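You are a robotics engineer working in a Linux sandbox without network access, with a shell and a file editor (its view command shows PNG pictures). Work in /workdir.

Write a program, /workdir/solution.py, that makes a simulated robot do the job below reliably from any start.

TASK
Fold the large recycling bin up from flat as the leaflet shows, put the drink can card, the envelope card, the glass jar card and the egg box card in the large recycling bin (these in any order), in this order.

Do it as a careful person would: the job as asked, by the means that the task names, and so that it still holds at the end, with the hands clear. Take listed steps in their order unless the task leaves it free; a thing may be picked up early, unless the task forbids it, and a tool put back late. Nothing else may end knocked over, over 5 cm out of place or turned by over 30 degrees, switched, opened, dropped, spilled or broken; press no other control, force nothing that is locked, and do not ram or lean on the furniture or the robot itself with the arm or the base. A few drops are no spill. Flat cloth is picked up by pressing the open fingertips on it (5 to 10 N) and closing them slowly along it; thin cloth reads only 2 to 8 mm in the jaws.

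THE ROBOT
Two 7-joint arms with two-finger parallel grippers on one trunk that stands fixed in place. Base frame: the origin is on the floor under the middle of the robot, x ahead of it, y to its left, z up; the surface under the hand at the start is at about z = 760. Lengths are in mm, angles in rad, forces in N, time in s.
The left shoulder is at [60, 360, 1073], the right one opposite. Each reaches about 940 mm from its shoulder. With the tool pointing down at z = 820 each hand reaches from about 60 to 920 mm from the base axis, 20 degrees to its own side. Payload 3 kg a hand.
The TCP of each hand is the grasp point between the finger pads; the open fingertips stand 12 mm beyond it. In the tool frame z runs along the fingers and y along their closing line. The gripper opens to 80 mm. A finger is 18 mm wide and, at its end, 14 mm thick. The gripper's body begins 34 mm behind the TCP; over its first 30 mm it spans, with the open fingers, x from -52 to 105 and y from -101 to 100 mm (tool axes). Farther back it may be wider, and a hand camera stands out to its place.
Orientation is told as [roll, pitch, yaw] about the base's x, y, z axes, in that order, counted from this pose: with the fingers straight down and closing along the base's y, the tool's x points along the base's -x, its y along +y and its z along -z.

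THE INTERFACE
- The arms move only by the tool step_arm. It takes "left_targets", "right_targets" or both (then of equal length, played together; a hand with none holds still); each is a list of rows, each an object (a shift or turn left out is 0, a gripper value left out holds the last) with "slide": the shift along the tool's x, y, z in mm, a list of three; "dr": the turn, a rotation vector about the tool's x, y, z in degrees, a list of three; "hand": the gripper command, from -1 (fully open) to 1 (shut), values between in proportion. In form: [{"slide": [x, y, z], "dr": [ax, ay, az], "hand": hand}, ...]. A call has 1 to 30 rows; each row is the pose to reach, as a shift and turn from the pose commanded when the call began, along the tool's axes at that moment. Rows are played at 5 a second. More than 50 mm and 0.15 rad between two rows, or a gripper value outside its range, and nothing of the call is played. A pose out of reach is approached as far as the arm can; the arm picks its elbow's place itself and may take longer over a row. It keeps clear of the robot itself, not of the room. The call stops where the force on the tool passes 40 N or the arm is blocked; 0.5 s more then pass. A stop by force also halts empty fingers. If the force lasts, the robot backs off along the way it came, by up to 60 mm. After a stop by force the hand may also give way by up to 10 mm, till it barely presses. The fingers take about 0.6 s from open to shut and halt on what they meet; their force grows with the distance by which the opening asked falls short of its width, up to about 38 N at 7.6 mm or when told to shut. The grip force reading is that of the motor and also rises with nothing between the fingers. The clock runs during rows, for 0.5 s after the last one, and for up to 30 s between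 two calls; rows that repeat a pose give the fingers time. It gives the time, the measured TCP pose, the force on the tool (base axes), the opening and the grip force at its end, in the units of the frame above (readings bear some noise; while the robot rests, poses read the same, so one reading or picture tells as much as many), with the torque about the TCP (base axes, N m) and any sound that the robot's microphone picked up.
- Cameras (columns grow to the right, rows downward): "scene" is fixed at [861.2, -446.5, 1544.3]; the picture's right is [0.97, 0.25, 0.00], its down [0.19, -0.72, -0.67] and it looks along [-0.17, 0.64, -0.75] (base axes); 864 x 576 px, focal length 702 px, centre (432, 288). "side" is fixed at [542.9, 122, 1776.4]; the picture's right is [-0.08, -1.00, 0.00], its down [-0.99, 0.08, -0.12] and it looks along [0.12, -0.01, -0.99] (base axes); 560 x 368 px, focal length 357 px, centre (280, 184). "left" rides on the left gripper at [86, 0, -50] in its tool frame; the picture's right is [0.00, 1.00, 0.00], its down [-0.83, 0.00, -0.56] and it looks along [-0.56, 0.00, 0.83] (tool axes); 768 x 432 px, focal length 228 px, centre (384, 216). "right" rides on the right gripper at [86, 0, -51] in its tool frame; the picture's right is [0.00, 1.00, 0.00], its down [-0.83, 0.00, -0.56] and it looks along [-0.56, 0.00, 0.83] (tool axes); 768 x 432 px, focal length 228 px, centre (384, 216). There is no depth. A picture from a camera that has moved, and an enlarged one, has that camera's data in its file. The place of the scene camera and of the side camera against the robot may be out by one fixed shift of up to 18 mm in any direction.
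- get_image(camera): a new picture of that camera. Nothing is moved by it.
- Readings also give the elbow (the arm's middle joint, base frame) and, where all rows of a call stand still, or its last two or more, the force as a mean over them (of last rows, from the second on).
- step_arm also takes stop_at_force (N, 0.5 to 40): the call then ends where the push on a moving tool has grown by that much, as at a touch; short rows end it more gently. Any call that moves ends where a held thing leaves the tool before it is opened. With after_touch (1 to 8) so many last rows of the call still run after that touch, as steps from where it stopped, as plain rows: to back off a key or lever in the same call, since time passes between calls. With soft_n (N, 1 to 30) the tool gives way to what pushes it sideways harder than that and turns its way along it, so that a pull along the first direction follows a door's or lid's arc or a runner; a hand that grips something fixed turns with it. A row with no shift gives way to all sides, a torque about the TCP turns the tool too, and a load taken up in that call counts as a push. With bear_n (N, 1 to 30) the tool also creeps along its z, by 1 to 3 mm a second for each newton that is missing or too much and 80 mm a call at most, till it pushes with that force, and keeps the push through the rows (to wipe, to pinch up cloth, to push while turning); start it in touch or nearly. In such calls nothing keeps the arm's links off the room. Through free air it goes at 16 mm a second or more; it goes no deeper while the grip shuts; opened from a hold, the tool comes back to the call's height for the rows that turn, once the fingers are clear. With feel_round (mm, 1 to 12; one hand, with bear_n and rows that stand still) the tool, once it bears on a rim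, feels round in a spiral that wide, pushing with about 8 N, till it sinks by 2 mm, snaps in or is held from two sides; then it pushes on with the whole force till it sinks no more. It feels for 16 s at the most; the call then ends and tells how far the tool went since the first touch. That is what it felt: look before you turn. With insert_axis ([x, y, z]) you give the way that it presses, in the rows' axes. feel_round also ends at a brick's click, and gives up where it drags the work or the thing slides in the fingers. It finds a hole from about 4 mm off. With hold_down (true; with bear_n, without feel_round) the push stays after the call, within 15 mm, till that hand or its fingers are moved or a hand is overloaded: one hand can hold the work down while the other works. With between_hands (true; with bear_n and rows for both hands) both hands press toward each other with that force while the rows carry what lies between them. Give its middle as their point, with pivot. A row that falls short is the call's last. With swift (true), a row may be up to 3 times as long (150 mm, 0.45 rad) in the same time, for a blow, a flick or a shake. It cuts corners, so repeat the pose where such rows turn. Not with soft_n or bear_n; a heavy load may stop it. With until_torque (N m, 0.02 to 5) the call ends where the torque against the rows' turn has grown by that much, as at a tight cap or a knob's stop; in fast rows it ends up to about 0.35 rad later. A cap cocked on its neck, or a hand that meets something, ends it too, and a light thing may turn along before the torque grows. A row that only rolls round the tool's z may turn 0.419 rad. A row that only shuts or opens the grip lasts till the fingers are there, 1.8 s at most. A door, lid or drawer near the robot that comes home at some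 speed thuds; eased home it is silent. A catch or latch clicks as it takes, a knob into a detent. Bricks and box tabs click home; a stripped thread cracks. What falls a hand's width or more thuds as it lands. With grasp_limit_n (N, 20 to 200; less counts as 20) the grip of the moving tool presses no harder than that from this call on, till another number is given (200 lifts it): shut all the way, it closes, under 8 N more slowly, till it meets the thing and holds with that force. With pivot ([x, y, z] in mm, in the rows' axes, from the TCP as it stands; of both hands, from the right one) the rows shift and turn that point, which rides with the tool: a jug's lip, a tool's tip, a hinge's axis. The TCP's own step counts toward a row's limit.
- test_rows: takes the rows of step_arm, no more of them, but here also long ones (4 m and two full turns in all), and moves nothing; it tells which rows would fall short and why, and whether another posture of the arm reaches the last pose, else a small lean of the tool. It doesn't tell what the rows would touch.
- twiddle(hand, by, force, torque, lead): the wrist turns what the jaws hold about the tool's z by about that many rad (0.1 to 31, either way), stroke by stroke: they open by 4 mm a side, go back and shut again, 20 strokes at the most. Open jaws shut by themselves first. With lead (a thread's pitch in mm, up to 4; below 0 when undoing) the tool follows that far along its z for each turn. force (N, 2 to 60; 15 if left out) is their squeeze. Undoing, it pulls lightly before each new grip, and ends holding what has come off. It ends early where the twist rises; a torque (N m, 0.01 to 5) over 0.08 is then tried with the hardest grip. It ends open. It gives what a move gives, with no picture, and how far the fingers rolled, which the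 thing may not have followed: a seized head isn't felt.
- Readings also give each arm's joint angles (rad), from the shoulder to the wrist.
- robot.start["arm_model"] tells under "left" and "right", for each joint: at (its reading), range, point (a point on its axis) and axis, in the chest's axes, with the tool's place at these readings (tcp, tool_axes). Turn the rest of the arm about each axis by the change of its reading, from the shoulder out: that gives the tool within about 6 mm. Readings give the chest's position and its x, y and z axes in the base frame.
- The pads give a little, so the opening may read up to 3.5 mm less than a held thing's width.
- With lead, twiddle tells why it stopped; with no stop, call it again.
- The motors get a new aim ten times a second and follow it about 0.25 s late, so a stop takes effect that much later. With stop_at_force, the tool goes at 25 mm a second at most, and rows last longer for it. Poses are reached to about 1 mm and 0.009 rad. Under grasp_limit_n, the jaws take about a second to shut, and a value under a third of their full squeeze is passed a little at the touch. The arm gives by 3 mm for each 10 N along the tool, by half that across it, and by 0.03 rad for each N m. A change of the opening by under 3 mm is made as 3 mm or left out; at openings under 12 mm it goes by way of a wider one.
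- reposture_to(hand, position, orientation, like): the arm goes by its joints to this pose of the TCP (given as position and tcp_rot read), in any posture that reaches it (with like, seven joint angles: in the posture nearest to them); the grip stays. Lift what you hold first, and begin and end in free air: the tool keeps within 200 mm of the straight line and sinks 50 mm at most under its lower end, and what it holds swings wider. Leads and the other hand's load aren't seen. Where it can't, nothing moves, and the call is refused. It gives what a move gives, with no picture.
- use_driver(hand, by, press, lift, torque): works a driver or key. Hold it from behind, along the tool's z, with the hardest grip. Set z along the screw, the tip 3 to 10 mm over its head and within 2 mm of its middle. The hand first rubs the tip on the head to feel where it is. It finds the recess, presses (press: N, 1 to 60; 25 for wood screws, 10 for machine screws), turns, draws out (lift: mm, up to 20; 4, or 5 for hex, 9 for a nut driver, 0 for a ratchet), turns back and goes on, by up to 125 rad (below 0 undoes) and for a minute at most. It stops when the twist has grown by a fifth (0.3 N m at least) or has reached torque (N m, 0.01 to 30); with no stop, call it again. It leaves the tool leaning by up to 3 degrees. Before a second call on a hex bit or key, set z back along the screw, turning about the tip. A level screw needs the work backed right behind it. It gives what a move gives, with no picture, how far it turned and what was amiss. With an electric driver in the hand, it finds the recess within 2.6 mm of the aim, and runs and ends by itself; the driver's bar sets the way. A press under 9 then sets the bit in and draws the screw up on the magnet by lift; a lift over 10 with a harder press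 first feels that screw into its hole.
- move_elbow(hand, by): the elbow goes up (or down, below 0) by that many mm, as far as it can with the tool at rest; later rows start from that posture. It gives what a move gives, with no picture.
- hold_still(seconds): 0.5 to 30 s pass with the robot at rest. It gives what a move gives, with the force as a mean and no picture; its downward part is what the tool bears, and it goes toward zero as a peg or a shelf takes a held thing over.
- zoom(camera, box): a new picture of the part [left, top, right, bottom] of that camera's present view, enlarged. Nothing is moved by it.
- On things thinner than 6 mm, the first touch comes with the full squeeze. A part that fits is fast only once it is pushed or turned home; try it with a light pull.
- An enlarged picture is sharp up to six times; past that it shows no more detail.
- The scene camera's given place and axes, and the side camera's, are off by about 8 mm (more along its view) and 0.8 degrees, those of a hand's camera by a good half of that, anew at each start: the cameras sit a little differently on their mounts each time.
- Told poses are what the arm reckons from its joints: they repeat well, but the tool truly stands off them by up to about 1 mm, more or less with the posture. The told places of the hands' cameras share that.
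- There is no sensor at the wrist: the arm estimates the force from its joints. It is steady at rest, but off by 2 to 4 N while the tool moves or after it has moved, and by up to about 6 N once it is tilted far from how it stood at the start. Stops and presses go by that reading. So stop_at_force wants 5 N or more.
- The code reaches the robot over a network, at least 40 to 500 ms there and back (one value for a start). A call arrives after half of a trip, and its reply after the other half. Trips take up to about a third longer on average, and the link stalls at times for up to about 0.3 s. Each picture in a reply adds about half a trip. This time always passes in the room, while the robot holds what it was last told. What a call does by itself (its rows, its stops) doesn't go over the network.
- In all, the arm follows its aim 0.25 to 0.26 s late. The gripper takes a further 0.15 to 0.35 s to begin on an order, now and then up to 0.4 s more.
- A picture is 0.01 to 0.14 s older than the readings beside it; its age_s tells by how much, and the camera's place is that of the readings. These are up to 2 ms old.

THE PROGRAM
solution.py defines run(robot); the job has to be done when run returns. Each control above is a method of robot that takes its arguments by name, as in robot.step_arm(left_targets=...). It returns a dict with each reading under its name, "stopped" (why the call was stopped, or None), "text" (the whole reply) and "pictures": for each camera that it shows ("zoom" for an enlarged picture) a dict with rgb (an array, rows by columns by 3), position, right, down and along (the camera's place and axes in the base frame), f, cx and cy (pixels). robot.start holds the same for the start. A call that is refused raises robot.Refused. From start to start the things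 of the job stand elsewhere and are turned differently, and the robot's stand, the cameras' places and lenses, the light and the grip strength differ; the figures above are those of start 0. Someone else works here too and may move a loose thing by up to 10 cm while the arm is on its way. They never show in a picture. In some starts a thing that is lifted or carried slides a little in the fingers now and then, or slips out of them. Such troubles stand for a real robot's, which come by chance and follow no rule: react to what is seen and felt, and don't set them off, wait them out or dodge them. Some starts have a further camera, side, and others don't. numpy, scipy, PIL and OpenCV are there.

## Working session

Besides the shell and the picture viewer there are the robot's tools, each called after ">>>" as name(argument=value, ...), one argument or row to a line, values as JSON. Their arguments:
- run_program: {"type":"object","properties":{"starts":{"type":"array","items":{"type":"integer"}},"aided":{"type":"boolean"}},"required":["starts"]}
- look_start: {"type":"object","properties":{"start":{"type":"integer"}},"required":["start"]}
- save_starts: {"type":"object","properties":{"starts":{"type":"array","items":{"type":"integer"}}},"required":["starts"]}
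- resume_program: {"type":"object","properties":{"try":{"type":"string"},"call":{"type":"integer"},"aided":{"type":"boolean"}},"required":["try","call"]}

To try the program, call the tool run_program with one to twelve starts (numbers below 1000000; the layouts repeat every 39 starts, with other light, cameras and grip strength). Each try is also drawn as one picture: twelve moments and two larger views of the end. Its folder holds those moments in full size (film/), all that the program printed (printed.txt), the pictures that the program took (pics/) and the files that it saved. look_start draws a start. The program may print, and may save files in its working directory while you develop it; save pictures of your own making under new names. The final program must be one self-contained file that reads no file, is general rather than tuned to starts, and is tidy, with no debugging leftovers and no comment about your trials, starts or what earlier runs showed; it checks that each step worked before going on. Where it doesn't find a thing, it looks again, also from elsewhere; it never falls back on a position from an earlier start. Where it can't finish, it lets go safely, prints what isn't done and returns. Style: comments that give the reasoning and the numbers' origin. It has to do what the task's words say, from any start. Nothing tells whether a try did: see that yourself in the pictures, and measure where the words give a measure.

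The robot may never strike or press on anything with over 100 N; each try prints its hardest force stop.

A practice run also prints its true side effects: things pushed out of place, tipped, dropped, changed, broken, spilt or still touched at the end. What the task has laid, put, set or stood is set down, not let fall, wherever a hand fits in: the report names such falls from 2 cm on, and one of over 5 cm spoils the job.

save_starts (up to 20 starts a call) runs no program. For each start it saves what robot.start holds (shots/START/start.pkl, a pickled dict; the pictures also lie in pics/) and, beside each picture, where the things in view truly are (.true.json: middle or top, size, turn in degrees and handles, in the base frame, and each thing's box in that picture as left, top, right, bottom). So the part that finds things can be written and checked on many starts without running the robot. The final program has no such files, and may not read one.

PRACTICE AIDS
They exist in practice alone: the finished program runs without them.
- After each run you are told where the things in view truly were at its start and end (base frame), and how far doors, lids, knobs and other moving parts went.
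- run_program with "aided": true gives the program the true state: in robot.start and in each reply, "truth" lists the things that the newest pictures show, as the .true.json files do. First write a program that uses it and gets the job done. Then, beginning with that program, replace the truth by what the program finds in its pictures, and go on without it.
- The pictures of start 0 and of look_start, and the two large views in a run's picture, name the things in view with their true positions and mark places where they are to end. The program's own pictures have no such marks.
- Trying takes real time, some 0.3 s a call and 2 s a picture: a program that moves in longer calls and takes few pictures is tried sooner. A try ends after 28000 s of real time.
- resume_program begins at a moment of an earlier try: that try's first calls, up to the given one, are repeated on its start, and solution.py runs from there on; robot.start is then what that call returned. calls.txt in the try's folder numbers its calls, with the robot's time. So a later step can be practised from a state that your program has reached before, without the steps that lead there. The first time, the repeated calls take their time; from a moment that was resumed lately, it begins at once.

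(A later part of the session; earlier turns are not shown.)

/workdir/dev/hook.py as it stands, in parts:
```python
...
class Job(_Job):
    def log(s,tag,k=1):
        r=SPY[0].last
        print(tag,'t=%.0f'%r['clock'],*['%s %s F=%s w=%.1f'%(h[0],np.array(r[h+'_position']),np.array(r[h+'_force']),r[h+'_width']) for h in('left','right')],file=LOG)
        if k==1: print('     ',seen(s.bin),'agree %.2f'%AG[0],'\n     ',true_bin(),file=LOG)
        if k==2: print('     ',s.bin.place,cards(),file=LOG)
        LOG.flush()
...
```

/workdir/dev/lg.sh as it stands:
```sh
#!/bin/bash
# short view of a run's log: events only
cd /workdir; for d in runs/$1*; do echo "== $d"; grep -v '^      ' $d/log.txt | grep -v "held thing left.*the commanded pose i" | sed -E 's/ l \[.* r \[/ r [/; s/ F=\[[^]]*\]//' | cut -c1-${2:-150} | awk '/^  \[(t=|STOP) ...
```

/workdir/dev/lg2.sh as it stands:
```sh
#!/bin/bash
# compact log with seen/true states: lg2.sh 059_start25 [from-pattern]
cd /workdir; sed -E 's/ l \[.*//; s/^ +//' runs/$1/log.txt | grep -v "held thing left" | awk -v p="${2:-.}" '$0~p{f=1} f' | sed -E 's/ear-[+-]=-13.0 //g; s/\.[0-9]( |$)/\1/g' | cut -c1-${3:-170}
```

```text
truly, at the start (base frame, mm): large recycling bin middle [606.0, 244.0, 761.0], turned 94.0 degrees; drink can card middle [600.0, -42.0, 786.0], turned -131.0 degrees; large recycling bin top [602.0, 244.0, 762.0], turned 94.0 degrees; envelope card middle [540.0, -112.0, 786.0], turned -131.0 degrees; glass jar card middle [627.0, -96.0, 786.0], turned -131.0 degrees; egg box card middle [567.0, -166.0, 786.0], turned -131.0 degrees; glue tube card middle [597.0, -131.0, 786.0], turned -131.0 degrees; tea bag card middle [570.0, -77.0, 786.0], turned -131.0 degrees; card holder middle [576.0, -113.0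, 769.0], turned -131.0 degrees; large recycling bin right outer wall middle [598.0, 349.0, 761.0], turned to 0.0 degrees (shut 90.0, open 0.0); large recycling bin right wall top middle [596.0, 379.0, 761.0], turned to -0.0 degrees (shut 90.0, open 0.0); sweet wrapper card middle [510.0, -147.0, 786.0], turned -131.0 degrees; large recycling bin right back ear middle [521.0, 334.0, 761.0], turned to -0.0 degrees (shut 90.0, open 0.0); large recycling bin right inner wall middle [593.0, 409.0, 761.0], turned to -0.0 degrees (shut 90.0, open 0.0); large recycling bin right front ear middle [676.0, 346.0, 761.0], turned to -0.0 degrees (shut 90.0, open 0.0); large recycling bin back wall middle [527.0, 238.0, 761.0], turned to -0.0 degrees (shut 90.0, open 0.0)
truly, at the end (base frame, mm): large recycling bin middle [494.0, 250.0, 761.0], turned -90.0 degrees; drink can card middle [510.0, 277.0, 763.0], turned 0.0 degrees; large recycling bin top [498.0, 250.0, 762.0], turned -90.0 degrees; envelope card middle [510.0, 222.0, 763.0], turned 0.0 degrees; glass jar card middle [474.0, 276.0, 763.0], turned 0.0 degrees; egg box card middle [475.0, 224.0, 763.0], turned 0.0 degrees; large recycling bin left wall top middle [493.0, 323.0, 818.0], turned to 92.4 degrees (shut 90.0, open 0.0); large recycling bin left front ear middle [465.0, 323.0, 788.0], turned to 89.4 degrees (shut 90.0, open 0.0); large recycling bin left outer wall middle [493.0, 326.0, 790.0], turned to 89.5 degrees (shut 90.0, open 0.0); large recycling bin left inner wall middle [493.0, 320.0, 790.0], turned to 86.9 degrees (shut 90.0, open 0.0); large recycling bin left back ear middle [522.0, 323.0, 788.0], turned to 89.4 degrees (shut 90.0, open 0.0); large recycling bin front wall middle [443.0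, 249.0, 790.0], turned to 90.1 degrees (shut 90.0, open 0.0); large recycling bin back wall middle [544.0, 250.0, 790.0], turned to 90.1 degrees (shut 90.0, open 0.0); large recycling bin right wall top middle [494.0, 176.0, 818.0], turned to 93.0 degrees (shut 90.0, open 0.0); large recycling bin right front ear middle [465.0, 176.0, 788.0], turned to 89.4 degrees (shut 90.0, open 0.0); large recycling bin right inner wall middle [494.0, 179.0, 790.0], turned to 86.2 degrees (shut 90.0, open 0.0)
truly, parts that move: large recycling bin right outer wall turns from 90 (shut) to 0 (open) degrees: 0 at the start, 0 to 90.4 on the way, 89.5 at the end; large recycling bin right wall top turns from 90 (shut) to 0 (open) degrees: -0 at the start, -0 to 103.4 on the way, 93 at the end; large recycling bin right back ear turns from 90 (shut) to 0 (open) degrees: -0 at the start, -41.1 to 172.1 on the way, 89.4 at the end; large recycling bin right inner wall turns from 90 (shut) to 0 (open) degrees: -0 at the start, -0 to 103.8 on the way, 86.2 at the end; large recycling bin right front ear turns from 90 (shut) to 0 (open) degrees: -0 at the start, -29 to 172.1 on the way, 89.4 at the end; large recycling bin back wall turns from 90 (shut) to 0 (open) degrees: -0 at the start, -0 to 156.7 on the way, 90.1 at the end; large recycling bin front wall turns from 90 (shut) to 0 (open) degrees: -0 at the start, -0 to 154.1 on the way, 90.1 at the end; large recycling bin left outer wall turns from 90 (shut) to 0 (open) degrees: 0 at the start, -0.1 to 90.4 on the way, 89.5 at the end

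start 3910: the program ran to its end; ended at 624 s after 271 calls; force stops 0; side effects: none; picture: runs/068_start3910/film.png
truly, at the start (base frame, mm): large recycling bin middle [729.0, 168.0, 761.0], turned 99.0 degrees; drink can card middle [782.0, -158.0, 786.0], turned 131.0 degrees; large recycling bin top [725.0, 167.0, 762.0], turned 99.0 degrees; envelope card middle [722.0, -88.0, 786.0], turned 131.0 degrees; glass jar card middle [725.0, -177.0, 786.0], turned 131.0 degrees; egg box card middle [665.0, -108.0, 786.0], turned 131.0 degrees; large recycling bin right back ear middle [637.0, 249.0, 761.0], turned to -0.0 degrees (shut 90.0, open 0.0); large recycling bin right wall top middle [707.0, 301.0, 761.0], turned to -0.0 degrees (shut 90.0, open 0.0); large recycling bin right inner wall middle [702.0, 331.0, 761.0], turned to -0.0 degrees (shut 90.0, open 0.0); large recycling bin right outer wall middle [712.0, 271.0, 761.0], turned to 0.0 degrees (shut 90.0, open 0.0); large recycling bin back wall middle [650.0, 155.0, 761.0], turned to -0.0 degrees (shut 90.0, open 0.0); large recycling bin right front ear middle [790.0, 274.0, 761.0], turned to -0.0 degrees (shut 90.0, open 0.0); large recycling bin left back ear middle [667.0, 61.0, 761.0], turned to 0.0 degrees (shut 90.0, open 0.0); large recycling bin front wall middle [807.0, 180.0, 761.0], turned to -0.0 degrees (shut 90.0, open 0.0); large recycling bin left outer wall middle [746.0, 64.0, 761.0], turned to 0.0 degrees (shut 90.0, open 0.0); large recycling bin left wall top middle [751.0, 34.0, 761.0], turned to -0.0 degrees (shut 90.0, open 0.0)
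truly, at the end (base frame, mm): 
truly, parts that move: large recycling bin right back ear turns from 90 (shut) to 0 (open) degrees: -0 at the start, -27.6 to 172 on the way, 89.4 at the end; large recycling bin right wall top turns from 90 (shut) to 0 (open) degrees: -0 at the start, -0 to 103.6 on the way, 93.5 at the end; large recycling bin right inner wall turns from 90 (shut) to 0 (open) degrees: -0 at the start, -0 to 104 on the way, 85.8 at the end; large recycling bin right outer wall turns from 90 (shut) to 0 (open) degrees: 0 at the start, 0 to 90.4 on the way, 89.5 at the end; large recycling bin back wall turns from 90 (shut) to 0 (open) degrees: -0 at the start, -0 to 153.7 on the way, 90 at the end; large recycling bin right front ear turns from 90 (shut) to 0 (open) degrees: -0 at the start, -27.5 to 172 on the way, 89.4 at the end; large recycling bin left back ear turns from 90 (shut) to 0 (open) degrees: 0 at the start, -27.6 to 172 on the way, 89.4 at the end; large recycling bin front wall turns from 90 (shut) to 0 (open) degrees: -0 at the start, -0 to 153.6 on the way, 90 at the end

start 3912: the program ran to its end; ended at 424 s after 237 calls; force stops 0; side effects: none; picture: runs/068_start3912/film.png
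truly, at the start (base frame, mm): large recycling bin middle [719.0, 66.0, 761.0], turned 86.0 degrees; drink can card middle [648.0, -216.0, 786.0], turned -61.0 degrees; large recycling bin top [715.0, 66.0, 762.0], turned 86.0 degrees; envelope card middle [694.0, -296.0, 786.0], turned -61.0 degrees; glass jar card middle [708.0, -209.0, 786.0], turned -61.0 degrees; egg box card middle [754.0, -289.0, 786.0], turned -61.0 degrees; large recycling bin back wall middle [640.0, 71.0, 761.0], turned to -0.0 degrees (shut 90.0, open 0.0); large recycling bin right back ear middle [648.0, 166.0, 761.0], turned to -0.0 degrees (shut 90.0, open 0.0); large recycling bin right outer wall middle [726.0, 170.0, 761.0], turned to 0.0 degrees (shut 90.0, open 0.0); large recycling bin left back ear middle [636.0, -25.0, 761.0], turned to 0.0 degrees (shut 90.0, open 0.0); large recycling bin right wall top middle [728.0, 201.0, 761.0], turned to -0.0 degrees (shut 90.0, open 0.0); large recycling bin right inner wall middle [730.0, 231.0, 761.0], turned to -0.0 degrees (shut 90.0, open 0.0); large recycling bin left outer wall middle [713.0, -39.0, 761.0], turned to 0.0 degrees (shut 90.0, open 0.0); large recycling bin front wall middle [799.0, 60.0, 761.0], turned to -0.0 degrees (shut 90.0, open 0.0); large recycling bin right front ear middle [803.0, 156.0, 761.0], turned to -0.0 degrees (shut 90.0, open 0.0); large recycling bin left wall top middle [711.0, -70.0, 761.0], turned to -0.0 degrees (shut 90.0, open 0.0)
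truly, at the end (base frame, mm): large recycling bin middle [645.0, 117.0, 761.0], turned -90.0 degrees; drink can card middle [661.0, 144.0, 763.0], turned 1.0 degrees; large recycling bin top [649.0, 117.0, 762.0], turned -90.0 degrees; envelope card middle [661.0, 89.0, 763.0], turned 1.0 degrees; glass jar card middle [624.0, 144.0, 763.0], turned 1.0 degrees; egg box card middle [626.0, 88.0, 763.0], turned 1.0 degrees
truly, parts that move: large recycling bin back wall turns from 90 (shut) to 0 (open) degrees: -0 at the start, -0 to 152.8 on the way, 90.2 at the end; large recycling bin right back ear turns from 90 (shut) to 0 (open) degrees: -0 at the start, -27.5 to 172 on the way, 89.4 at the end; large recycling bin right outer wall turns from 90 (shut) to 0 (open) degrees: 0 at the start, 0 to 90.4 on the way, 89.5 at the end; large recycling bin left back ear turns from 90 (shut) to 0 (open) degrees: 0 at the start, -27.5 to 172 on the way, 89.4 at the end; large recycling bin right wall top turns from 90 (shut) to 0 (open) degrees: -0 at the start, -0 to 101.1 on the way, 92.4 at the end; large recycling bin right inner wall turns from 90 (shut) to 0 (open) degrees: -0 at the start, -0 to 97.7 on the way, 86.9 at the end; large recycling bin left outer wall turns from 90 (shut) to 0 (open) degrees: 0 at the start, -0.1 to 90.4 on the way, 89.5 at the end; large recycling bin front wall turns from 90 (shut) to 0 (open) degrees: -0 at the start, -0 to 153.5 on the way, 90.2 at the end

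start 3913: the program ran to its end; ended at 498 s after 270 calls; force stops 0; side effects: none; picture: runs/068_start3913/film.png
truly, at the start (base frame, mm): large recycling bin middle [636.0, 174.0, 761.0], turned 148.0 degrees; drink can card middle [628.0, -218.0, 786.0], turned 117.0 degrees; large recycling bin top [634.0, 170.0, 762.0], turned 148.0 degrees; envelope card middle [587.0, -136.0, 786.0], turned 117.0 degrees; glass jar card middle [568.0, -223.0, 786.0], turned 117.0 degrees; egg box card middle [527.0, -140.0, 786.0], turned 117.0 degrees; glue tube card middle [547.0, -182.0, 786.0], turned 117.0 degrees; tea bag card middle [608.0, -177.0, 786.0], turned 117.0 degrees; card holder middle [572.0, -169.0, 769.0], turned 117.0 degrees; sweet wrapper card middle [566.0, -95.0, 786.0], turned 117.0 degrees; large recycling bin right back ear middle [513.0, 159.0, 761.0], turned to 0.4 degrees (shut 90.0, open 0.0); large recycling bin back wall middle [593.0, 106.0, 761.0], turned to -0.0 degrees (shut 90.0, open 0.0); large recycling bin right outer wall middle [547.0, 229.0, 761.0], turned to 0.6 degrees (shut 90.0, open 0.0); large recycling bin right wall top middle [521.0, 246.0, 761.0], turned to -0.1 degrees (shut 90.0, open 0.0); large recycling bin right inner wall middle [496.0, 262.0, 761.0], turned to -0.1 degrees (shut 90.0, open 0.0); large recycling bin right front ear middle [596.0, 291.0, 761.0], turned to 0.2 degrees (shut 90.0, open 0.0)
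truly, at the end (base frame, mm): 
truly, parts that move: large recycling bin right back ear turns from 90 (shut) to 0 (open) degrees: 0.4 at the start, -27.5 to 172.1 on the way, 89.4 at the end; large recycling bin back wall turns from 90 (shut) to 0 (open) degrees: -0 at the start, -0 to 153.4 on the way, 90.1 at the end; large recycling bin right outer wall turns from 90 (shut) to 0 (open) degrees: 0.6 at the start, 0 to 90.4 on the way, 89.5 at the end; large recycling bin right wall top turns from 90 (shut) to 0 (open) degrees: -0.1 at the start, -0.1 to 103.5 on the way, 94.8 at the end; large recycling bin right inner wall turns from 90 (shut) to 0 (open) degrees: -0.1 at the start, -0.2 to 102 on the way, 84.5 at the end; large recycling bin right front ear turns from 90 (shut) to 0 (open) degrees: 0.2 at the start, -27.5 to 172.1 on the way, 89.4 at the end; large recycling bin front wall turns from 90 (shut) to 0 (open) degrees: -0 at the start, -0 to 153.5 on the way, 89.9 at the end; large recycling bin left back ear turns from 90 (shut) to 0 (open) degrees: -0 at the start, -27.5 to 172.1 on the way, 89.4 at the end

start 3914: the program ran to its end; ended at 472 s after 249 calls; force stops 0; side effects: none; picture: runs/068_start3914/film.png
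truly, at the start (base frame, mm): large recycling bin middle [710.0, 204.0, 761.0], turned 114.0 degrees; drink can card middle [598.0, -216.0, 786.0], turned -71.0 degrees; large recycling bin top [707.0, 202.0, 762.0], turned 114.0 degrees; envelope card middle [629.0, -303.0, 786.0], turned -71.0 degrees; glass jar card middle [659.0, -219.0, 786.0], turned -71.0 degrees; egg box card middle [689.0, -306.0, 786.0], turned -71.0 degrees; large recycling bin back wall middle [638.0, 172.0, 761.0], turned to -0.0 degrees (shut 90.0, open 0.0); large recycling bin left back ear middle [678.0, 85.0, 761.0], turned to 0.0 degrees (shut 90.0, open 0.0); tea bag card middle [613.0, -260.0, 786.0], turned -71.0 degrees; large recycling bin right back ear middle [600.0, 260.0, 761.0], turned to -0.0 degrees (shut 90.0, open 0.0); sweet wrapper card middle [644.0, -347.0, 786.0], turned -71.0 degrees; large recycling bin left outer wall middle [753.0, 108.0, 761.0], turned to 0.0 degrees (shut 90.0, open 0.0); card holder middle [648.0, -272.0, 769.0], turned -71.0 degrees; glue tube card middle [674.0, -263.0, 786.0], turned -71.0 degrees; large recycling bin left wall top middle [765.0, 80.0, 761.0], turned to -0.0 degrees (shut 90.0, open 0.0); large recycling bin right outer wall middle [668.0, 299.0, 761.0], turned to 0.0 degrees (shut 90.0, open 0.0)
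truly, at the end (base frame, mm): large recycling bin middle [595.0, 170.0, 761.0], turned -90.0 degrees; drink can card middle [610.0, 200.0, 763.0], turned 1.0 degrees; large recycling bin top [599.0, 170.0, 762.0], turned -90.0 degrees; envelope card middle [612.0, 145.0, 763.0], turned 1.0 degrees; glass jar card middle [576.0, 200.0, 763.0], turned 1.0 degrees; egg box card middle [576.0, 145.0, 763.0], turned 0.0 degrees; sweet wrapper card middle [648.0, -346.0, 786.0], turned -70.0 degrees; large recycling bin left wall top middle [595.0, 244.0, 818.0], turned to 93.8 degrees (shut 90.0, open 0.0); large recycling bin left front ear middle [566.0, 243.0, 788.0], turned to 89.4 degrees (shut 90.0, open 0.0); large recycling bin left outer wall middle [595.0, 246.0, 790.0], turned to 89.5 degrees (shut 90.0, open 0.0); large recycling bin left inner wall middle [595.0, 241.0, 790.0], turned to 85.5 degrees (shut 90.0, open 0.0); tea bag card middle [616.0, -260.0, 786.0], turned -70.0 degrees
truly, parts that move: large recycling bin back wall turns from 90 (shut) to 0 (open) degrees: -0 at the start, -0 to 153.6 on the way, 90 at the end; large recycling bin left back ear turns from 90 (shut) to 0 (open) degrees: 0 at the start, -27.5 to 172.1 on the way, 89.4 at the end; large recycling bin right back ear turns from 90 (shut) to 0 (open) degrees: -0 at the start, -27.5 to 172.1 on the way, 89.4 at the end; large recycling bin left outer wall turns from 90 (shut) to 0 (open) degrees: 0 at the start, -0.1 to 90.4 on the way, 89.5 at the end; large recycling bin left wall top turns from 90 (shut) to 0 (open) degrees: -0 at the start, -1 to 103.6 on the way, 93.8 at the end; large recycling bin right outer wall turns from 90 (shut) to 0 (open) degrees: 0 at the start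, -0.1 to 90.4 on the way, 89.5 at the end; large recycling bin right inner wall turns from 90 (shut) to 0 (open) degrees: -0 at the start, -0 to 101.2 on the way, 85.5 at the end; large recycling bin right wall top turns from 90 (shut) to 0 (open) degrees: -0 at the start, -0 to 103.2 on the way, 93.8 at the end
```

```bash
cd /workdir; dev/lg.sh 068 | sed -E 's/ t=[0-9]+//g' | cut -c1-700; dev/lg2.sh 068_start3904 "^tipped"
```

```text
== runs/068_start3901
survey 431 750; drag x=640.4 y=166.7 yaw=55.7 [-116.5   -0.    -0. ] 38; drag x=592.6 y=165.9 yaw=53.9 [-72.8  -0.   -0. ] 38; drag x=540.6 y=163.9 yaw=54.1 [18.2 61.8  0. ] 8; drag x=556.0 y=204.6 yaw=53.8 [ 3.1 20.8  0. ] 8; swing x=561.1 y=229.8 yaw=53.6 36.44008956818605; held; wall+; wall-; fork; gripped; ear True; ear True; tipped; gripped;   [heard click]; press 7.2 [72.4 -1.3 24.6] 7.8; end True; beyond 0.00; shut True; turned; gripped; ear True; ear True; tipped; gripped;   [heard click]; press 7.2 [72.9 -0.4 24.5] 6.8; end True; beyond 0.00; shut True; redness [102.7 102.6 102.6 102.3 103.3 200.  200. ]; redness [ 61.6  99.9  62.8  89.   64.9 102.5  64.9]; taken True; laid True 100
== runs/068_start3902
survey 481 801; drag x=665.3 y=273.7 yaw=66.8 [-78.  -0.  -0.] 38; swing x=598.2 y=273.0 yaw=68.2 21.814461172674015; held; wall+; wall-; fork; gripped; ear True; ear True; tipped; gripped; press 7.2 [73.2 -0.4 25.6] 11.3; press 14 [73.2 -0.6 25.6] 14.3; press 6.5 [73.1 -0.8 25.6] 11.1; press 14 [73.1 -1.  25.4] 14.0; press 0 [73.1 -1.1 25.4] 10.5; press 14 [73.2 -1.2 25.5] 13.5; press 8 [72.9 -1.3 25.5] 10.9; press 14 [72.9 -1.4 25.4] 13.9; press 0 [72.9 -1.5 25.5] 10.3; press 14 [72.7 -1.8 25.6] 14.3; end False; beyond 1.00; shut False;   [heard click]; press 7.2 [73.4 -1.2 24.5] 6.8; end True; beyond 0.00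; shut True; turned; gripped; ear True; ear True; tipped; gripped; press 7.2 [72.8 -1
== runs/068_start3903
survey 480 801; drag x=624.1 y=190.2 yaw=153.9 [-94.1  -0.   -0. ] 38; drag x=548.5 y=188.7 yaw=155.2 [36.  45.3  0. ] 8; drag x=582.9 y=226.1 yaw=154.4 [ 1.8 44.3  0. ] 8; drag x=587.6 y=263.3 yaw=153.6 [-2.6 18.1  0. ] 8; swing x=585.3 y=285.7 yaw=153.1 -50.0; drag x=526.4 y=258.4 yaw=105.7 [ 56.7 -17.5   0. ] 8; swing x=571.2 y=241.4 yaw=105.2 -15.24501138054984; held; wall+; wall-; fork; gripped; ear True; ear True; tipped; gripped;   [heard click]; press 7.2 [73.4 -0.6 24.8] 6.8; end True; beyond 0.00; shut True; turned; gripped; ear True; ear True; tipped; gripped;   [heard click]; press 7.2 [73.2 -2.  24.7] 7.0; end True; beyond 0.00; shut True; brought; redness [100.6 100.3 101.9 200
== runs/068_start3904
survey 479 802; drag x=620.3 y=141.7 yaw=146.3 [-83.8  -0.   -0. ] 38; drag x=586.2 y=140.8 yaw=146.9 [-50.4  -0.   -0. ] 38; drag x=549.0 y=140.6 yaw=147.4 [39.9 77.4  0. ] 8; drag x=585.0 y=201.0 yaw=146.0 [ 4.9 34.4  0. ] 8; drag x=590.4 y=229.4 yaw=145.9 [-0.4 34.2  0. ] 8; swing x=592.9 y=270.1 yaw=146.0 -50.0; drag x=532.4 y=250.2 yaw=99.2 [ 41.1 -11.2   0. ] 8; swing x=570.8 y=239.3 yaw=98.9 -8.930199626211646; held; wall+; wall-; fork; gripped; ear True; ear True; tipped; gripped; tipped; gripped; press 7.2 [72.7  0.2 25.3] 10.8; press 14 [72.9  0.  25.2] 13.8; press 6.5 [72.6 -0.2 25.3] 10.8; press 14 [72.8 -0.5 25.3] 13.8; press 0 [72.9 -0.7 25.4] 9.2; press 14 [72.8 -0.8 25.5] 14.
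I had to stop: I have lost sight of the bin.
Not done: the bin isn't folded up, and no card is in it.
== runs/068_start3906
survey 579 902; drag x=770.2 y=177.4 yaw=103.3 [-71.8  -0.   -0. ] 38; drag x=706.7 y=176.3 yaw=103.3 [-27.8   7.8   0. ] 8; swing x=678.9 y=183.0 yaw=103.2 -13.235801910687826; held; wall+; wall-; fork; gripped; ear True; ear True; tipped; gripped; press 7.2 [72.4 -0.9 25.7] 7.8; press 14 [72.8 -1.1 25.6] 13.8; press 6.5 [72.1 -1.4 25.7] 7.7; press 14 [73.  -1.7 25.5] 13.6; press 0 [72.7 -2.1 25.7] 6.0;   [heard click]; press 14 [72.5 -2.  24.4] 13.9; end True; beyond 0.00; shut True; turned; gripped; ear True; ear True; tipped; gripped; press 7.2 [73.1 -0.1 25.7] 7.5; press 14 [73.2 -0.5 25.8] 13.4;   [heard click]; press 6.5 [73.  -1.7 24.6] 6.6; end True; beyond 0.00; shut True; brought;
== runs/068_start3907
survey 431 749; drag x=632.7 y=70.8 yaw=36.3 [-146.   -0.   -0.] 38; 
  [STOP stopped in row 6 (left hand): the force on the tool passed its limit at 40 N (th]
drag x=589.7 y=67.7 yaw=37.6 [-101.2   -0.    -0. ] 38; drag x=512.5 y=66.6 yaw=36.6 [26.4 83.9  0. ] 8; drag x=534.9 y=124.5 yaw=36.0 [ 3.6 25.3  0. ] 8; swing x=539.5 y=155.0 yaw=35.6 50.0; drag x=477.0 y=172.6 yaw=82.8 [45.8  8.8  0. ] 8; swing x=513.6 y=175.9 yaw=82.7 7.338536505960107; held; wall+; wall-; fork; gripped; ear True; ear True; tipped; gripped; press 7.2 [73.  -0.2 25.7] 10.5; press 14 [73.3 -0.4 25.6] 14.6; press 6.5 [72.7 -0.5 25.6] 10.6; press 14 [73.1 -0.8 25.4] 13.7; press 0 [73.3 -1.  25.5] 9.1; press 14 [73.2 -1.2 25.5] 14.0; press 8 [73.  -1.2 25.6] 9.2; press 14 [73.1 -1.3 25.5] 14.1; press 0 [74.1 -1.6 25.7] 6.3;   [heard click]; press 14 [73.9 -1.3 24.4] 14.3; end
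== runs/068_start3908
survey 482 801; drag x=668.7 y=217.5 yaw=107.6 [-76.2  -0.   -0. ] 38; swing x=602.6 y=216.7 yaw=108.7 -18.731680645140244; held; wall+; wall-; fork; gripped; ear True; ear True; tipped; gripped;   [heard click]; press 7.2 [73.1 -1.4 24.6] 7.9; end True; beyond 0.00; shut True; turned; gripped; ear True; ear True; tipped; gripped;   [heard click]; press 7.2 [74.1 -0.8 24.6] 7.5; end True; beyond 0.00; shut True; brought; redness [200.  102.4 101.8 101.3  99.3 101.2  99.7]; redness [ 60.5 100.8  62.3  89.2  65.6 104.4  68.2]; taken True; laid True 1329; taken True; laid True 2015; taken True; laid True 3172; taken True; laid True 3723; 
== runs/068_start3909
survey 429 749; drag x=604.9 y=244.5 yaw=94.3 [-35.9   2.9   0. ] 8; held; wall+; wall+; wall-; fork; gripped; ear True; ear True; tipped; gripped; press 7.2 [73.4 -1.9 25.8] 7.8; press 14 [73.7 -2.1 25.8] 13.8; press 6.5 [73.2 -2.1 25.8] 7.8; press 14 [73.5 -2.3 25.8] 13.8; press 0 [73.5 -1.9 25.9] 6.3;   [heard click]; press 14 [73.7 -2.  24.5] 14.1; end True; beyond 0.00; shut True; turned; gripped; ear True; ear True; tipped; gripped; press 7.2 [73.2 -1.4 25.8] 9.0; press 14 [73.4 -1.5 25.8] 13.8; press 6.5 [73.  -1.5 25.8] 8.7; press 14 [73.3 -1.5 25.8] 13.8; press 0 [73.6 -1.6 25.8] 6.3;   [heard click]; press 14 [73.8 -1.6 24.7] 14.1; end True; beyond 0.00; shut True; brought; redness
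== runs/068_start3910
survey 529 851; drag x=728.2 y=168.2 yaw=99.2 [ 0. 60.  0.] 38; drag x=728.6 y=216.6 yaw=99.3 [-76.1  -0.   -0. ] 38; drag x=693.1 y=215.0 yaw=99.5 [-40.9  -0.   -0. ] 38; drag x=659.6 y=215.3 yaw=97.9 [-37.9  19.3   0. ] 8; swing x=626.7 y=230.1 yaw=98.0 -7.959533875144658; held; wall+; wall-; fork; gripped; ear True; ear True; tipped; gripped; press 7.2 [73.6 -0.5 25.5] 7.8; press 14 [73.7 -0.8 25.5] 13.9; press 6.5 [73.2 -1.  25.6] 7.8; press 14 [73.7 -1.5 25.5] 13.9; press 0 [73.7 -1.7 25.5] 6.1;   [heard click]; press 14 [73.8 -1.6 24.2] 14.2; end True; beyond 0.00; shut True; turned; gripped; ear True; ear True; tipped; gripped; press 7.2 [73.2  0.1 25.6] 9.0; press 14 [73.4 -0.4 25.5]
== runs/068_start3912
survey 580 901; drag x=719.7 y=66.6 yaw=86.5 [-57.7 115.4   0. ] 8; held; wall+; wall-; fork; gripped; ear True; ear True; tipped; gripped;   [heard click]; press 7.2 [73.8 -0.6 24.7] 6.8; end True; beyond 0.00; shut True; turned; gripped; ear True; ear True; tipped; gripped; press 7.2 [73.3 -0.4 25.8] 8.5; press 14 [73.3 -0.7 25.7] 13.7; press 6.5 [73.5 -0.7 25.7] 7.6; press 14 [73.2 -1.  25.7] 13.7; press 0 [73.7 -1.1 25.7] 7.0;   [heard click]; press 14 [73.5 -1.1 24.5] 13.9; end True; beyond 0.00; shut True; brought; redness [ 67.1 108.7  64.7  90.7  66.3 112.7  69.2]; taken True; laid True 734; taken True; laid True 1729; taken True; laid True 2432; taken True; laid True 3421; 
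== runs/068_start3913
survey 431 750; drag x=636.0 y=173.6 yaw=147.8 [-150.   -0.   -0.] 38; drag x=489.9 y=172.1 yaw=148.9 [46.1 61.4  0. ] 8; drag x=529.4 y=215.0 yaw=147.2 [ 7.7 35.7  0. ] 8; drag x=541.3 y=255.6 yaw=146.3 [-3.6 17.1  0. ] 8; swing x=537.5 y=275.4 yaw=146.4 -50.0; drag x=477.4 y=255.2 yaw=99.5 [ 48.6 -16.1   0. ] 8; swing x=524.8 y=237.4 yaw=97.8 -7.818799985519192; held; wall+; wall-; fork; gripped; ear True; ear True; tipped; gripped; press 7.2 [72.9 -0.4 25.4] 10.1; press 14 [72.8 -0.6 25.4] 14.0; press 6.5 [72.9 -0.7 25.4] 9.6; press 14 [72.7 -1.  25.5] 13.5; press 0 [73.7 -1.5 25.7] 6.0;   [heard click]; press 14 [72.8 -1.1 24.4] 14.0; end True; beyond 0.00; shut True; turned; gripped; ea
== runs/068_start3914
survey 531 850; drag x=710.3 y=202.4 yaw=113.9 [-74.5  -0.   -0. ] 38; swing x=642.8 y=200.2 yaw=115.2 -25.210652501151415; held; wall+; wall-; fork; gripped; ear True; ear True; tipped; gripped; press 7.2 [73.3 -0.9 25.7] 9.7; press 14 [72.9 -1.2 25.7] 13.6; press 6.5 [73.3 -1.2 25.8] 9.2; press 14 [72.9 -1.6 25.6] 14.3; press 0 [74.5 -1.8 25.6] 6.2;   [heard click]; press 14 [73.4 -1.6 24.2] 14.1; end True; beyond 0.00; shut True; turned; gripped; ear True; ear True; tipped; gripped; press 7.2 [72.9 -1.  25.8] 8.5; press 14 [73.3 -1.3 25.8] 13.6; press 6.5 [73.4 -1.3 25.8] 7.7; press 14 [73.  -1.5 25.8] 13.7; press 0 [73.8 -1.6 25.7] 6.2;   [heard click]; press 14 [72.9 -1.9 24.2] 14.1; en
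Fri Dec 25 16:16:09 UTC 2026
tipped t=236
x=560 y=247 yaw=90 wall+=90 ear++=90 outer+=7 wall-=88 ear+-=90 agree 0.78 
true [560.0, 247.0, 761.0] 91 0 bw=90 fw=87 lbe=-14 lfe=-12 rbe=90 rfe=90
gripped t=241
x=559 y=247 yaw=90 wall+=90 ear++=90 outer+=7 wall-=88 ear+-=90 agree 0.73 
true [559.0, 247.0, 761.0] 91 0 bw=90 fw=87 lbe=-14 lfe=-12 rbe=90 rfe=90
tipped t=250
x=559 y=248 yaw=91 wall+=90 ear++=90 outer+=15 wall-=88 ear+-=90 agree 0.79 
true [559.0, 248.0, 761.0] 91 0 bw=90 fw=87 lbe=-14 lfe=-12 rbe=90 rfe=90
gripped t=255
x=559 y=248 yaw=91 wall+=90 ear++=90 outer+=15 wall-=87 ear+-=90 agree 0.72 
true [559.0, 248.0, 761.0] 91 0 bw=90 fw=87 lbe=-14 lfe=-12 rbe=90 rfe=90
press 7 [72  0 25.3] 10
press 14 [72  0.  25.2] 13
press 6 [72 -0 25.3] 10
press 14 [72 -0 25.3] 13
press 0 [72 -0 25.4] 9
press 14 [72 -0 25.5] 14
press 8 [72 -0 25.5] 9
press 14 [73.  -0 25.5] 14
press 0 [73.  -1.  25.5] 8
press 14 [72 -1.  25.5] 14
end False t=298
x=559 y=248 yaw=91 wall+=90 ear++=90 outer+=15 wall-=87 ear+-=90 agree 0.72 
true [559.0, 249.0, 761.0] 91 0 bw=89 fw=87 lbe=-14 rbe=89 rfe=89 riw=102 row=89 rwt=76
beyond 0.00
shut True t=316
x=559 y=247 yaw=91 wall+=92 ear++=90 outer+=90 top+=94 inner+=85 wall-=88 ear+-=90 agree 0.72 
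true [559.0, 248.0, 761.0] 91 0 bw=90 fw=87 lbe=-14 lfe=-12 riw=101 row=90 rwt=75
```

```bash
cd /workdir; cat > dev/pr.sh <<'E'
#!/bin/bash
# presses only
cd /workdir; for d in runs/$1*; do echo "== $d"; awk '/^press/ {gsub(/[][]/," "); printf "%s:%s(u%s z%s) ", $2,$6,$3,$5} /heard click/ {printf "CLICK "} /^end / {print $1,$2} /^shut False/ {print "sprung"}' $d/log.txt | sed -E 's/14:[0-9.]+\([^)]*\) //g'; done
E
chmod +x dev/pr.sh; dev/pr.sh 068; grep -h -A2 "^end False" runs/068*/log.txt | grep true; grep -h "laid" runs/068*/log.txt | cut -c1-16 | tr '\n' ' '; grep -h "held thing left" runs/068*/log.txt | cut -c1-100 | grep right | head -20
```

```text
== runs/068_start3901
CLICK 7.2:7.8(u72.4 z24.6) end True
CLICK 7.2:6.8(u72.9 z24.5) end True
== runs/068_start3902
7.2:11.3(u73.2 z25.6) 6.5:11.1(u73.1 z25.6) 0:10.5(u73.1 z25.4) 8:10.9(u72.9 z25.5) 0:10.3(u72.9 z25.5) end False
sprung
CLICK 7.2:6.8(u73.4 z24.5) end True
7.2:11.4(u72.8 z25.5) 6.5:10.7(u72.9 z25.6) 0:10.4(u73.1 z25.7) 8:10.9(u72.8 z25.7) 0:10.1(u73.1 z25.7) end False
sprung
CLICK 7.2:7.0(u73.8 z24.6) end True
== runs/068_start3903
CLICK 7.2:6.8(u73.4 z24.8) end True
CLICK 7.2:7.0(u73.2 z24.7) end True
== runs/068_start3904
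7.2:10.8(u72.7 z25.3) 6.5:10.8(u72.6 z25.3) 0:9.2(u72.9 z25.4) 8:9.2(u72.8 z25.5) 0:8.4(u73. z25.5) end False
== runs/068_start3906
7.2:7.8(u72.4 z25.7) 6.5:7.7(u72.1 z25.7) 0:6.0(u72.7 z25.7) CLICK end True
7.2:7.5(u73.1 z25.7) CLICK 6.5:6.6(u73. z24.6) end True
== runs/068_start3907
7.2:10.5(u73. z25.7) 6.5:10.6(u72.7 z25.6) 0:9.1(u73.3 z25.5) 8:9.2(u73. z25.6) 0:6.3(u74.1 z25.7) CLICK end True
CLICK 7.2:6.7(u73.1 z24.4) end True
== runs/068_start3908
CLICK 7.2:7.9(u73.1 z24.6) end True
CLICK 7.2:7.5(u74.1 z24.6) end True
== runs/068_start3909
7.2:7.8(u73.4 z25.8) 6.5:7.8(u73.2 z25.8) 0:6.3(u73.5 z25.9) CLICK end True
7.2:9.0(u73.2 z25.8) 6.5:8.7(u73. z25.8) 0:6.3(u73.6 z25.8) CLICK end True
== runs/068_start3910
7.2:7.8(u73.6 z25.5) 6.5:7.8(u73.2 z25.6) 0:6.1(u73.7 z25.5) CLICK end True
7.2:9.0(u73.2 z25.6) 6.5:9.0(u73.4 z25.4) 0:6.1(u74.1 z25.5) CLICK end True
== runs/068_start3912
CLICK 7.2:6.8(u73.8 z24.7) end True
7.2:8.5(u73.3 z25.8) 6.5:7.6(u73.5 z25.7) 0:7.0(u73.7 z25.7) CLICK end True
== runs/068_start3913
7.2:10.1(u72.9 z25.4) 6.5:9.6(u72.9 z25.4) 0:6.0(u73.7 z25.7) CLICK end True
CLICK 7.2:7.0(u72.8 z24.4) end True
== runs/068_start3914
7.2:9.7(u73.3 z25.7) 6.5:9.2(u73.3 z25.8) 0:6.2(u74.5 z25.6) CLICK end True
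7.2:8.5(u72.9 z25.8) 6.5:7.7(u73.4 z25.8) 0:6.2(u73.8 z25.7) CLICK end True
      true [569.0, 271.0, 761.0] -92.0 0 bw=87 fw=90 lbe=89 lfe=89 liw=96 low=89 lwt=78 rfe=-12
      true [562.0, 263.0, 761.0] 91.0 0 bw=90 lbe=89 liw=89 low=90 lwt=90 rbe=89 rfe=89 riw=97 row=89 rwt=78
      true [559.0, 249.0, 761.0] 91.0 0 bw=89 fw=87 lbe=-14 rbe=89 rfe=89 riw=102 row=89 rwt=76
laid True 1004 t laid True 1745 t laid True 2655 t laid True 3503 t laid True 948 t= laid True 1654 t laid True 2576 t laid True 3260 t laid True 1074 t laid True 1688 t laid True 2617 t laid True 3311 t laid True 1017 t laid True 1973 t laid True 2604 t laid True 3480 t laid True 1230 t laid True 1817 t laid True 2811 t laid True 3624 t laid True 1329 t laid True 2015 t laid True 3172 t laid True 3723 t laid True 738 t= laid True 1694 t laid True 2377 t laid True 3319 t laid True 1150 t laid True 2078 t laid True 2951 t laid True 3666 t laid True 734 t= laid True 1729 t laid True 2432 t laid True 3421 t laid True 976 t= laid True 1671 t laid True 2679 t laid True 3416 t laid True 1019 t laid True 1915 t laid True 2487 t laid True 3552 t 
```

```bash
cd /workdir; grep -n -A22 "^def fold_end\|^def press_tab" dev/src_049/e_fold.py | head -70; ls dev; for f in dev/e3[3-7].py; do echo "# $f"; head -30 $f | cut -c1-170; done
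```

```text
156:def fold_end(hand, frame):
157-    """Raise the end flap, roll it over the ears and press its tab home; tell whether it clicked."""
158-    axes, length = pointing_down(frame.v), END_EDGE - END_HINGE
159-
160-    def finger(out, up, v=0.0):
161-        return by_edge(frame.at(END_HINGE + out, v, SHEET / 2 + up), axes, -frame.u, OPEN)
162-
163-    def raising(angle):     # under the flap's tip, beside its tab at first
164-        return finger(length * cos(angle) + sin(angle), max(5, length * sin(angle) - 30 + 14 * ramp(angle, 15, 75)),
165-                      25 - 25 * ramp(angle, 45, 90))
166-
167-    def rolling(angle):     # round the top crease, 58 over the floor
168-        return finger(45 * cos(angle) + sin(angle) - 2.4 * ramp(angle, 90, 135), 58 + 45 * sin(angle) - cos(angle))
169-
170-    def astride(inner, outer, up):      # the fingers' inner faces along u, and their tips' height
171-        return frame.at((inner + outer) / 2, 0, up + TIP), axes, outer - inner
172-
173-    def squeezing(opening, up):
174-        return astride(END_WALL - opening / 2, END_WALL + opening / 2, up)
175-
176-    hand.go(finger(length + 9, 90, 25), finger(length + 9, 5, 25))
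177-    hand.play([raising(angle) for angle in steps(5, 50, 5)])
178-    hand.play([raising(angle) for angle in steps(50, 90, 6)] + [rolling(angle) for angle in steps(90, 180, 8)])
dbg.py
e1.py
e10.py
e11.py
e12.py
e13.py
e14.py
e15.py
e16.py
e17.py
e18.py
e19.py
e2.py
e20.py
e21.py
e22.py
e23.py
e24.py
e25.py
e26.py
e27.py
e28.py
e29.py
e3.py
e30.py
e31.py
e32.py
e33.py
e34.py
e35.py
e36.py
e37.py
e38.py
e39.py
e4.py
e40.py
e5.py
e6.py
e7.py
e8.py
e9.py
geom.py
hook.py
last.sh
lasts.sh
lay.json
lay.py
leaf.png
left0.png
left1.png
left2.png
lg.sh
lg2.sh
lib.py
lime.py
mk.sh
pic.py
pr.sh
right0.png
right1.png
right2.png
sab1.py
scene0.png
scene1.png
scene2.png
sheet.py
side0.png
side1.png
side2.png
src_049
src_066
summ.py
t.png
t1.py
t2.py
t3.py
top0.png
top1.png
topdown.py
v.py
zs.py
# dev/e33.py
def run(robot):
    robot=Spy(robot); rd=dict(robot.start); L=Hand(robot,'left',rd); b=Bin()
    find(b,L); views=calibrate(b,L); edge,board=bare_strip(views[1:],b.state['y']); print(edge,board)
    def look():
        L.approach(from_above(Frame(edge+130,b.state['y'],0))); v=L.view()
        b.search(v, SEARCH_X, SEARCH_Y, range(0, 180, 4)); b.fit([v]); return b.place
    axes = pointing_down(LEFT, -AHEAD, 15)
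    for sp,F,lift in ((48,5,0),(48,10,0),(48,15,0),(36,6,0),(36,12,0),(48,8,1),(48,8,-1)):
        a=look()
        d=edge+190-a[0]
        if abs(d)>12: drag(L,b,AHEAD*d*1.1,board); a=look()
        p=by_edge(b.frame.origin+20*AHEAD,axes,-AHEAD)[0]
        L.go((p+UP*70,axes,0),(p+UP*9,axes,0)); L.touch_down(14); p=L.position
        S=steps(0,144,sp)
        try: L.play([(p,axes,0)]*4+[(p-AHEAD*d+UP*lift*3*(d<140),axes,0) for d in S],bear_n=F, insert_axis=(-UP @ axes).tolist())
        except Halted as e: print(e)
        q=L.position; f=rd['left_force']
        L.go(L.shifted(UP*60,0)); c=look(); print(sp,F,lift,'hand',q-p,f,'blank',c-a)
# dev/e34.py
def run(robot):
    robot=Spy(robot); rd=dict(robot.start); L=Hand(robot,'left',rd); R=Hand(robot,'right',rd)
    frame=Frame(520.7,372.9,88.9); axes=pointing_down(frame.v)
    def astride(inner, outer, up): return frame.at((inner + outer) / 2, 0, up + TIP), axes, outer - inner
    def squeezing(opening, up): return astride(END_WALL - opening / 2, END_WALL + opening / 2, up)
    def tell(tag):
        L.view(); h={k:v['now'] for k,v in TRUTH.items() if 'now' in v}
        print(tag,frame.local(L.position),'F',np.array(rd['left_force'])@frame.axes,'w %.1f'%L.width,'FR',rd['right_force'],[h.get('right '+k) for k in('outer wall','wall
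    tell('start')
    L.play([squeezing(12, up) for up in (17, 14, 12, 10)] + [squeezing(0, 10)] * 3); tell('sq')
    L.play([squeezing(12, 10)] * 3); tell('eased')
    for tag,rows in (('sq0',[squeezing(0,10)]*3),('e12',[squeezing(12,10)]*3),('up14',[squeezing(12,14)]*2),('sq0 14',[squeezing(0,14)]*3),('down10',[squeezing(0,10)]*2),
        try: L.play(rows)
        except Halted as e: print(e)
        tell(tag)
# dev/e35.py
def run(robot):
    robot=Spy(robot); rd=dict(robot.start); L=Hand(robot,'left',rd); R=Hand(robot,'right',rd)
    frame=Frame(520.7,372.9,88.9); axes=pointing_down(frame.v)
    def astride(inner, outer, up): return frame.at((inner + outer) / 2, 0, up + TIP), axes, outer - inner
    def squeezing(opening, up): return astride(END_WALL - opening / 2, END_WALL + opening / 2, up)
    def tell(tag):
        L.view(); h={k:v['now'] for k,v in TRUTH.items() if 'now' in v}
        print(tag,frame.local(L.position),'F',np.array(rd['left_force'])@frame.axes,'w %.1f'%L.width,[h.get('right '+k) for k in('outer wall','wall top','inner wall')])
    tell('start')
    L.play([squeezing(14, up) for up in (17, 14, 13)]); tell('down')
    for o in (7.5,7,8,6.5):
        L.play([L.shifted(0,o)] * 8,bear_n=18); tell('o %.1f'%o)
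        if L.clicked: break
        L.play([L.shifted(0,14)] * 5,bear_n=18); tell('  back')
        if L.clicked: break
# dev/e36.py
def run(robot):
    robot=Spy(robot); rd=dict(robot.start); L=Hand(robot,'left',rd); R=Hand(robot,'right',rd)
    frame=Frame(667.5,313.5,87.1); axes=pointing_down(frame.v)
    def astride(inner, outer, up): return frame.at((inner + outer) / 2, 0, up + TIP), axes, outer - inner
    def squeezing(opening, up): return astride(END_WALL - opening / 2, END_WALL + opening / 2, up)
    def tell(tag):
        L.view(); h={k:v['now'] for k,v in TRUTH.items() if 'now' in v}
        print(tag,frame.local(L.position),'F',np.array(rd['left_force'])@frame.axes,'w %.1f'%L.width,'FR',np.array(rd['right_force'])@frame.axes,[h.get('left '+k) for k i
    tell('start')
    L.play([astride(inner, 79, up) for inner, up in ((43, 44), (43, 39), (43, 34), (46, 28), (50, 22))]); tell('a')
    L.play([astride(inner, 78, 20) for inner in (54, 58, 62, 66)]); tell('b')
    L.play([squeezing(14, up) for up in (17, 14, 13)]); tell('down')
    for o in (7.5,7,8,6.5):
        L.play([L.shifted(0,o)] * 8,bear_n=18); tell('o %.1f'%o)
        if L.clicked: break
        L.play([L.shifted(0,14)] * 5,bear_n=18); tell('  back')
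        if L.clicked: break
# dev/e37.py
def run(robot):
    robot=Spy(robot); rd=dict(robot.start); L=Hand(robot,'left',rd); R=Hand(robot,'right',rd)
    frame=Frame(515.5,190,91); axes=pointing_down(frame.v)
    def leaning(u, up, opening):
        return by_edge(frame.at(u, 0, up), pointing_down(frame.v, frame.u, 30), frame.u, opening)
    def tell(tag):
        L.view(); h={k:v['now'] for k,v in TRUTH.items() if 'now' in v}
        print(tag,frame.local(L.position),'F',np.array(rd['left_force'])@frame.axes,'w %.1f'%L.width,[h.get('right '+k) for k in('outer wall','wall top','inner wall')],TR
    L.go(L.shifted(UP*90))
    L.go(leaning(138,90,OPEN),leaning(138,25,OPEN)); tell('down')
    L.go(leaning(91,38,OPEN),mm=8); tell('in')
    L.play([leaning(91,40,o) for o in (70,60,50,42)]); tell('closed')
    L.go(astride(frame,42,79,49),mm=8); tell('upright')
    L.play([astride(frame, inner, 79, up) for inner, up in ((43, 44), (43, 39), (43, 34), (46, 28), (50, 22))]); tell('a')
    L.play([astride(frame, inner, 78, 20) for inner in (54, 58, 62, 66)]); tell('b')
    press_tab(L,frame); tell('c')
```

```bash
cd /workdir; grep -n "^gripped\|^press\|^end\|^tipped" runs/068_start3902/log.txt | cut -c1-40 | head -20; awk '$2>195 && $2<262' runs/068_start3902/calls.txt | tr '\n' ';'
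```

```text
18:gripped t=125 l [573.7 379.7 910. ] F
27:tipped t=158 l [572.8 379.7 910.5] F=
30:gripped t=162 l [572.3 379.6 909.9] F
33:press 7.2 [73.2 -0.4 25.6] 11.3
34:press 14 [73.2 -0.6 25.6] 14.3
35:press 6.5 [73.1 -0.8 25.6] 11.1
36:press 14 [73.1 -1.  25.4] 14.0
37:press 0 [73.1 -1.1 25.4] 10.5
38:press 14 [73.2 -1.2 25.5] 13.5
39:press 8 [72.9 -1.3 25.5] 10.9
40:press 14 [72.9 -1.4 25.4] 13.9
41:press 0 [72.9 -1.5 25.5] 10.3
42:press 14 [72.7 -1.8 25.6] 14.3
43:end False t=202 l [573.3 342.2 785.6]
52:press 7.2 [73.4 -1.2 24.5] 6.8
53:end True t=239 l [571.6 344.2 784.5] 
63:gripped t=276 l [562.3 371.8 909.7] F
72:tipped t=309 l [561.  370.7 910.9] F=
75:gripped t=312 l [561.3 370.9 909.4] F
79:press 7.2 [72.8 -1.5 25.5] 11.4
98 195.8 s step_arm;99 197.8 s step_arm;100 200.1 s step_arm;101 202.1 s step_arm;102 204.3 s step_arm;103 205.5 s step_arm;104 214.1 s hold_still;105 215.3 s step_arm;106 215.4 s get_image;107 218.6 s step_arm;108 218.6 s get_image;109 220.2 s step_arm;110 221.6 s step_arm;111 222.5 s step_arm;112 222.6 s get_image;113 226.4 s step_arm;114 228.4 s step_arm;115 229.7 s step_arm;116 231.3 s step_arm;117 233.4 s step_arm;118 234.7 s step_arm;119 235.9 s step_arm;120 237.4 s step_arm;121 239.1 s step_arm;122 241.3 s step_arm;123 242.5 s step_arm;124 243.7 s step_arm;125 243.8 s get_image;126 247.0 s step_arm;127 247.1 s get_image;128 248.8 s step_arm;129 250.0 s step_arm;130 251.4 s step_arm;131 255.5 s step_arm;132 257.3 s step_arm;133 258.6 s step_arm;
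```

```bash
cd /workdir; sed -n 31p runs/068_start3902/log.txt; sed -n 76p runs/068_start3902/log.txt; grep -n "^end\|^gripped" runs/068_start3902/log.txt | cut -c1-30;  awk '$2>270 && $2<300' runs/068_start3904/calls.txt | tr '\n' ';'; echo; grep -A1 "^gripped t=255" runs/068_start3904/log.txt | cut -c1-80; awk '$2>325 && $2<356' runs/068_start3902/calls.txt | tr '\n' ';'; sed -n 179,200p dev/src_049/e_fold.py
```

```text
      x=569.5 y=269.6 yaw=88.4 wall+=90.5 ear++=90.0 ear-+=-13.0 outer+=15.5 wall-=87.4 ear+-=90.0 ear--=-13.0 agree 0.76 
      x=561.7 y=261.3 yaw=90.8 wall-=91.5 ear--=90.0 ear+-=90.0 outer-=90.0 top-=94.0 inner-=85.0 wall+=90.6 ear-+=90.0 ear++=90.0 outer+=16.2 agree 0.90 
18:gripped t=125 l [573.7 379.
30:gripped t=162 l [572.3 379.
43:end False t=202 l [573.3 34
53:end True t=239 l [571.6 344
63:gripped t=276 l [562.3 371.
75:gripped t=312 l [561.3 370.
89:end False t=353 l [562.6 33
98:end True t=389 l [561.8 336
136 271.9 s step_arm;137 273.7 s step_arm;138 276.7 s step_arm;139 278.8 s step_arm;140 281.3 s step_arm;141 283.4 s step_arm;142 285.9 s step_arm;143 288.1 s step_arm;144 290.6 s step_arm;145 293.1 s step_arm;146 295.8 s step_arm;147 298.1 s step_arm;
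gripped t=255 l [557.7 357.9 910.1] F=[-0.3  1.7  1.2] w=79.9 r [509.2 187.6 805
      x=559.6 y=248.2 yaw=91.6 wall+=90.5 ear++=90.0 ear-+=-13.0 outer+=15.1 wal
169 327.0 s step_arm;170 328.5 s step_arm;171 330.1 s step_arm;172 331.2 s step_arm;173 333.6 s step_arm;174 335.5 s step_arm;175 338.3 s step_arm;176 340.2 s step_arm;177 342.4 s step_arm;178 344.4 s step_arm;179 346.9 s step_arm;180 348.9 s step_arm;181 351.2 s step_arm;182 353.2 s step_arm;183 355.2 s step_arm;    hand.play([astride(42, 122, 54)] + [astride(42, outer, 49) for outer in (122, 108, 94, 84, 79)])
    hand.play([astride(inner, 79, up) for inner, up in ((43, 44), (43, 39), (43, 34), (46, 28), (50, 22))])
    hand.clicked = False
    hand.play([astride(inner, 78, 20) for inner in (54, 58, 62, 66)])
    hand.play([squeezing(12, up) for up in (17, 14, 12, 10)] + [squeezing(0, 10)] * 3)
    hand.play([squeezing(12, 10)] * 3)      # eased, the inner wall slips down and its tab drops in
    return hand.clicked


def end_is_shut(job):
    """Look at the end at +u. Unlocked, its flap springs out over the table and is measured there."""
    box = job.bin
    box.state.update({"outer+": 90.0, "top+": 94.0, "inner+": 85.0})
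    view = measure(job)
    beyond = view.sample(view.project(box.frame.grid(np.arange(86, 100), np.arange(-30, 31), 0))); say("beyond %.2f" % is_green(beyond).mean())
    if is_green(beyond).mean() < 0.5:
        return True
    box.state.update({"outer+": 20.0, "top+": 20.0, "inner+": 15.0})
    measure(job, {hinge: range(0, 91, 10) for hinge in ("outer+", "top+", "inner+")})
    return False
```

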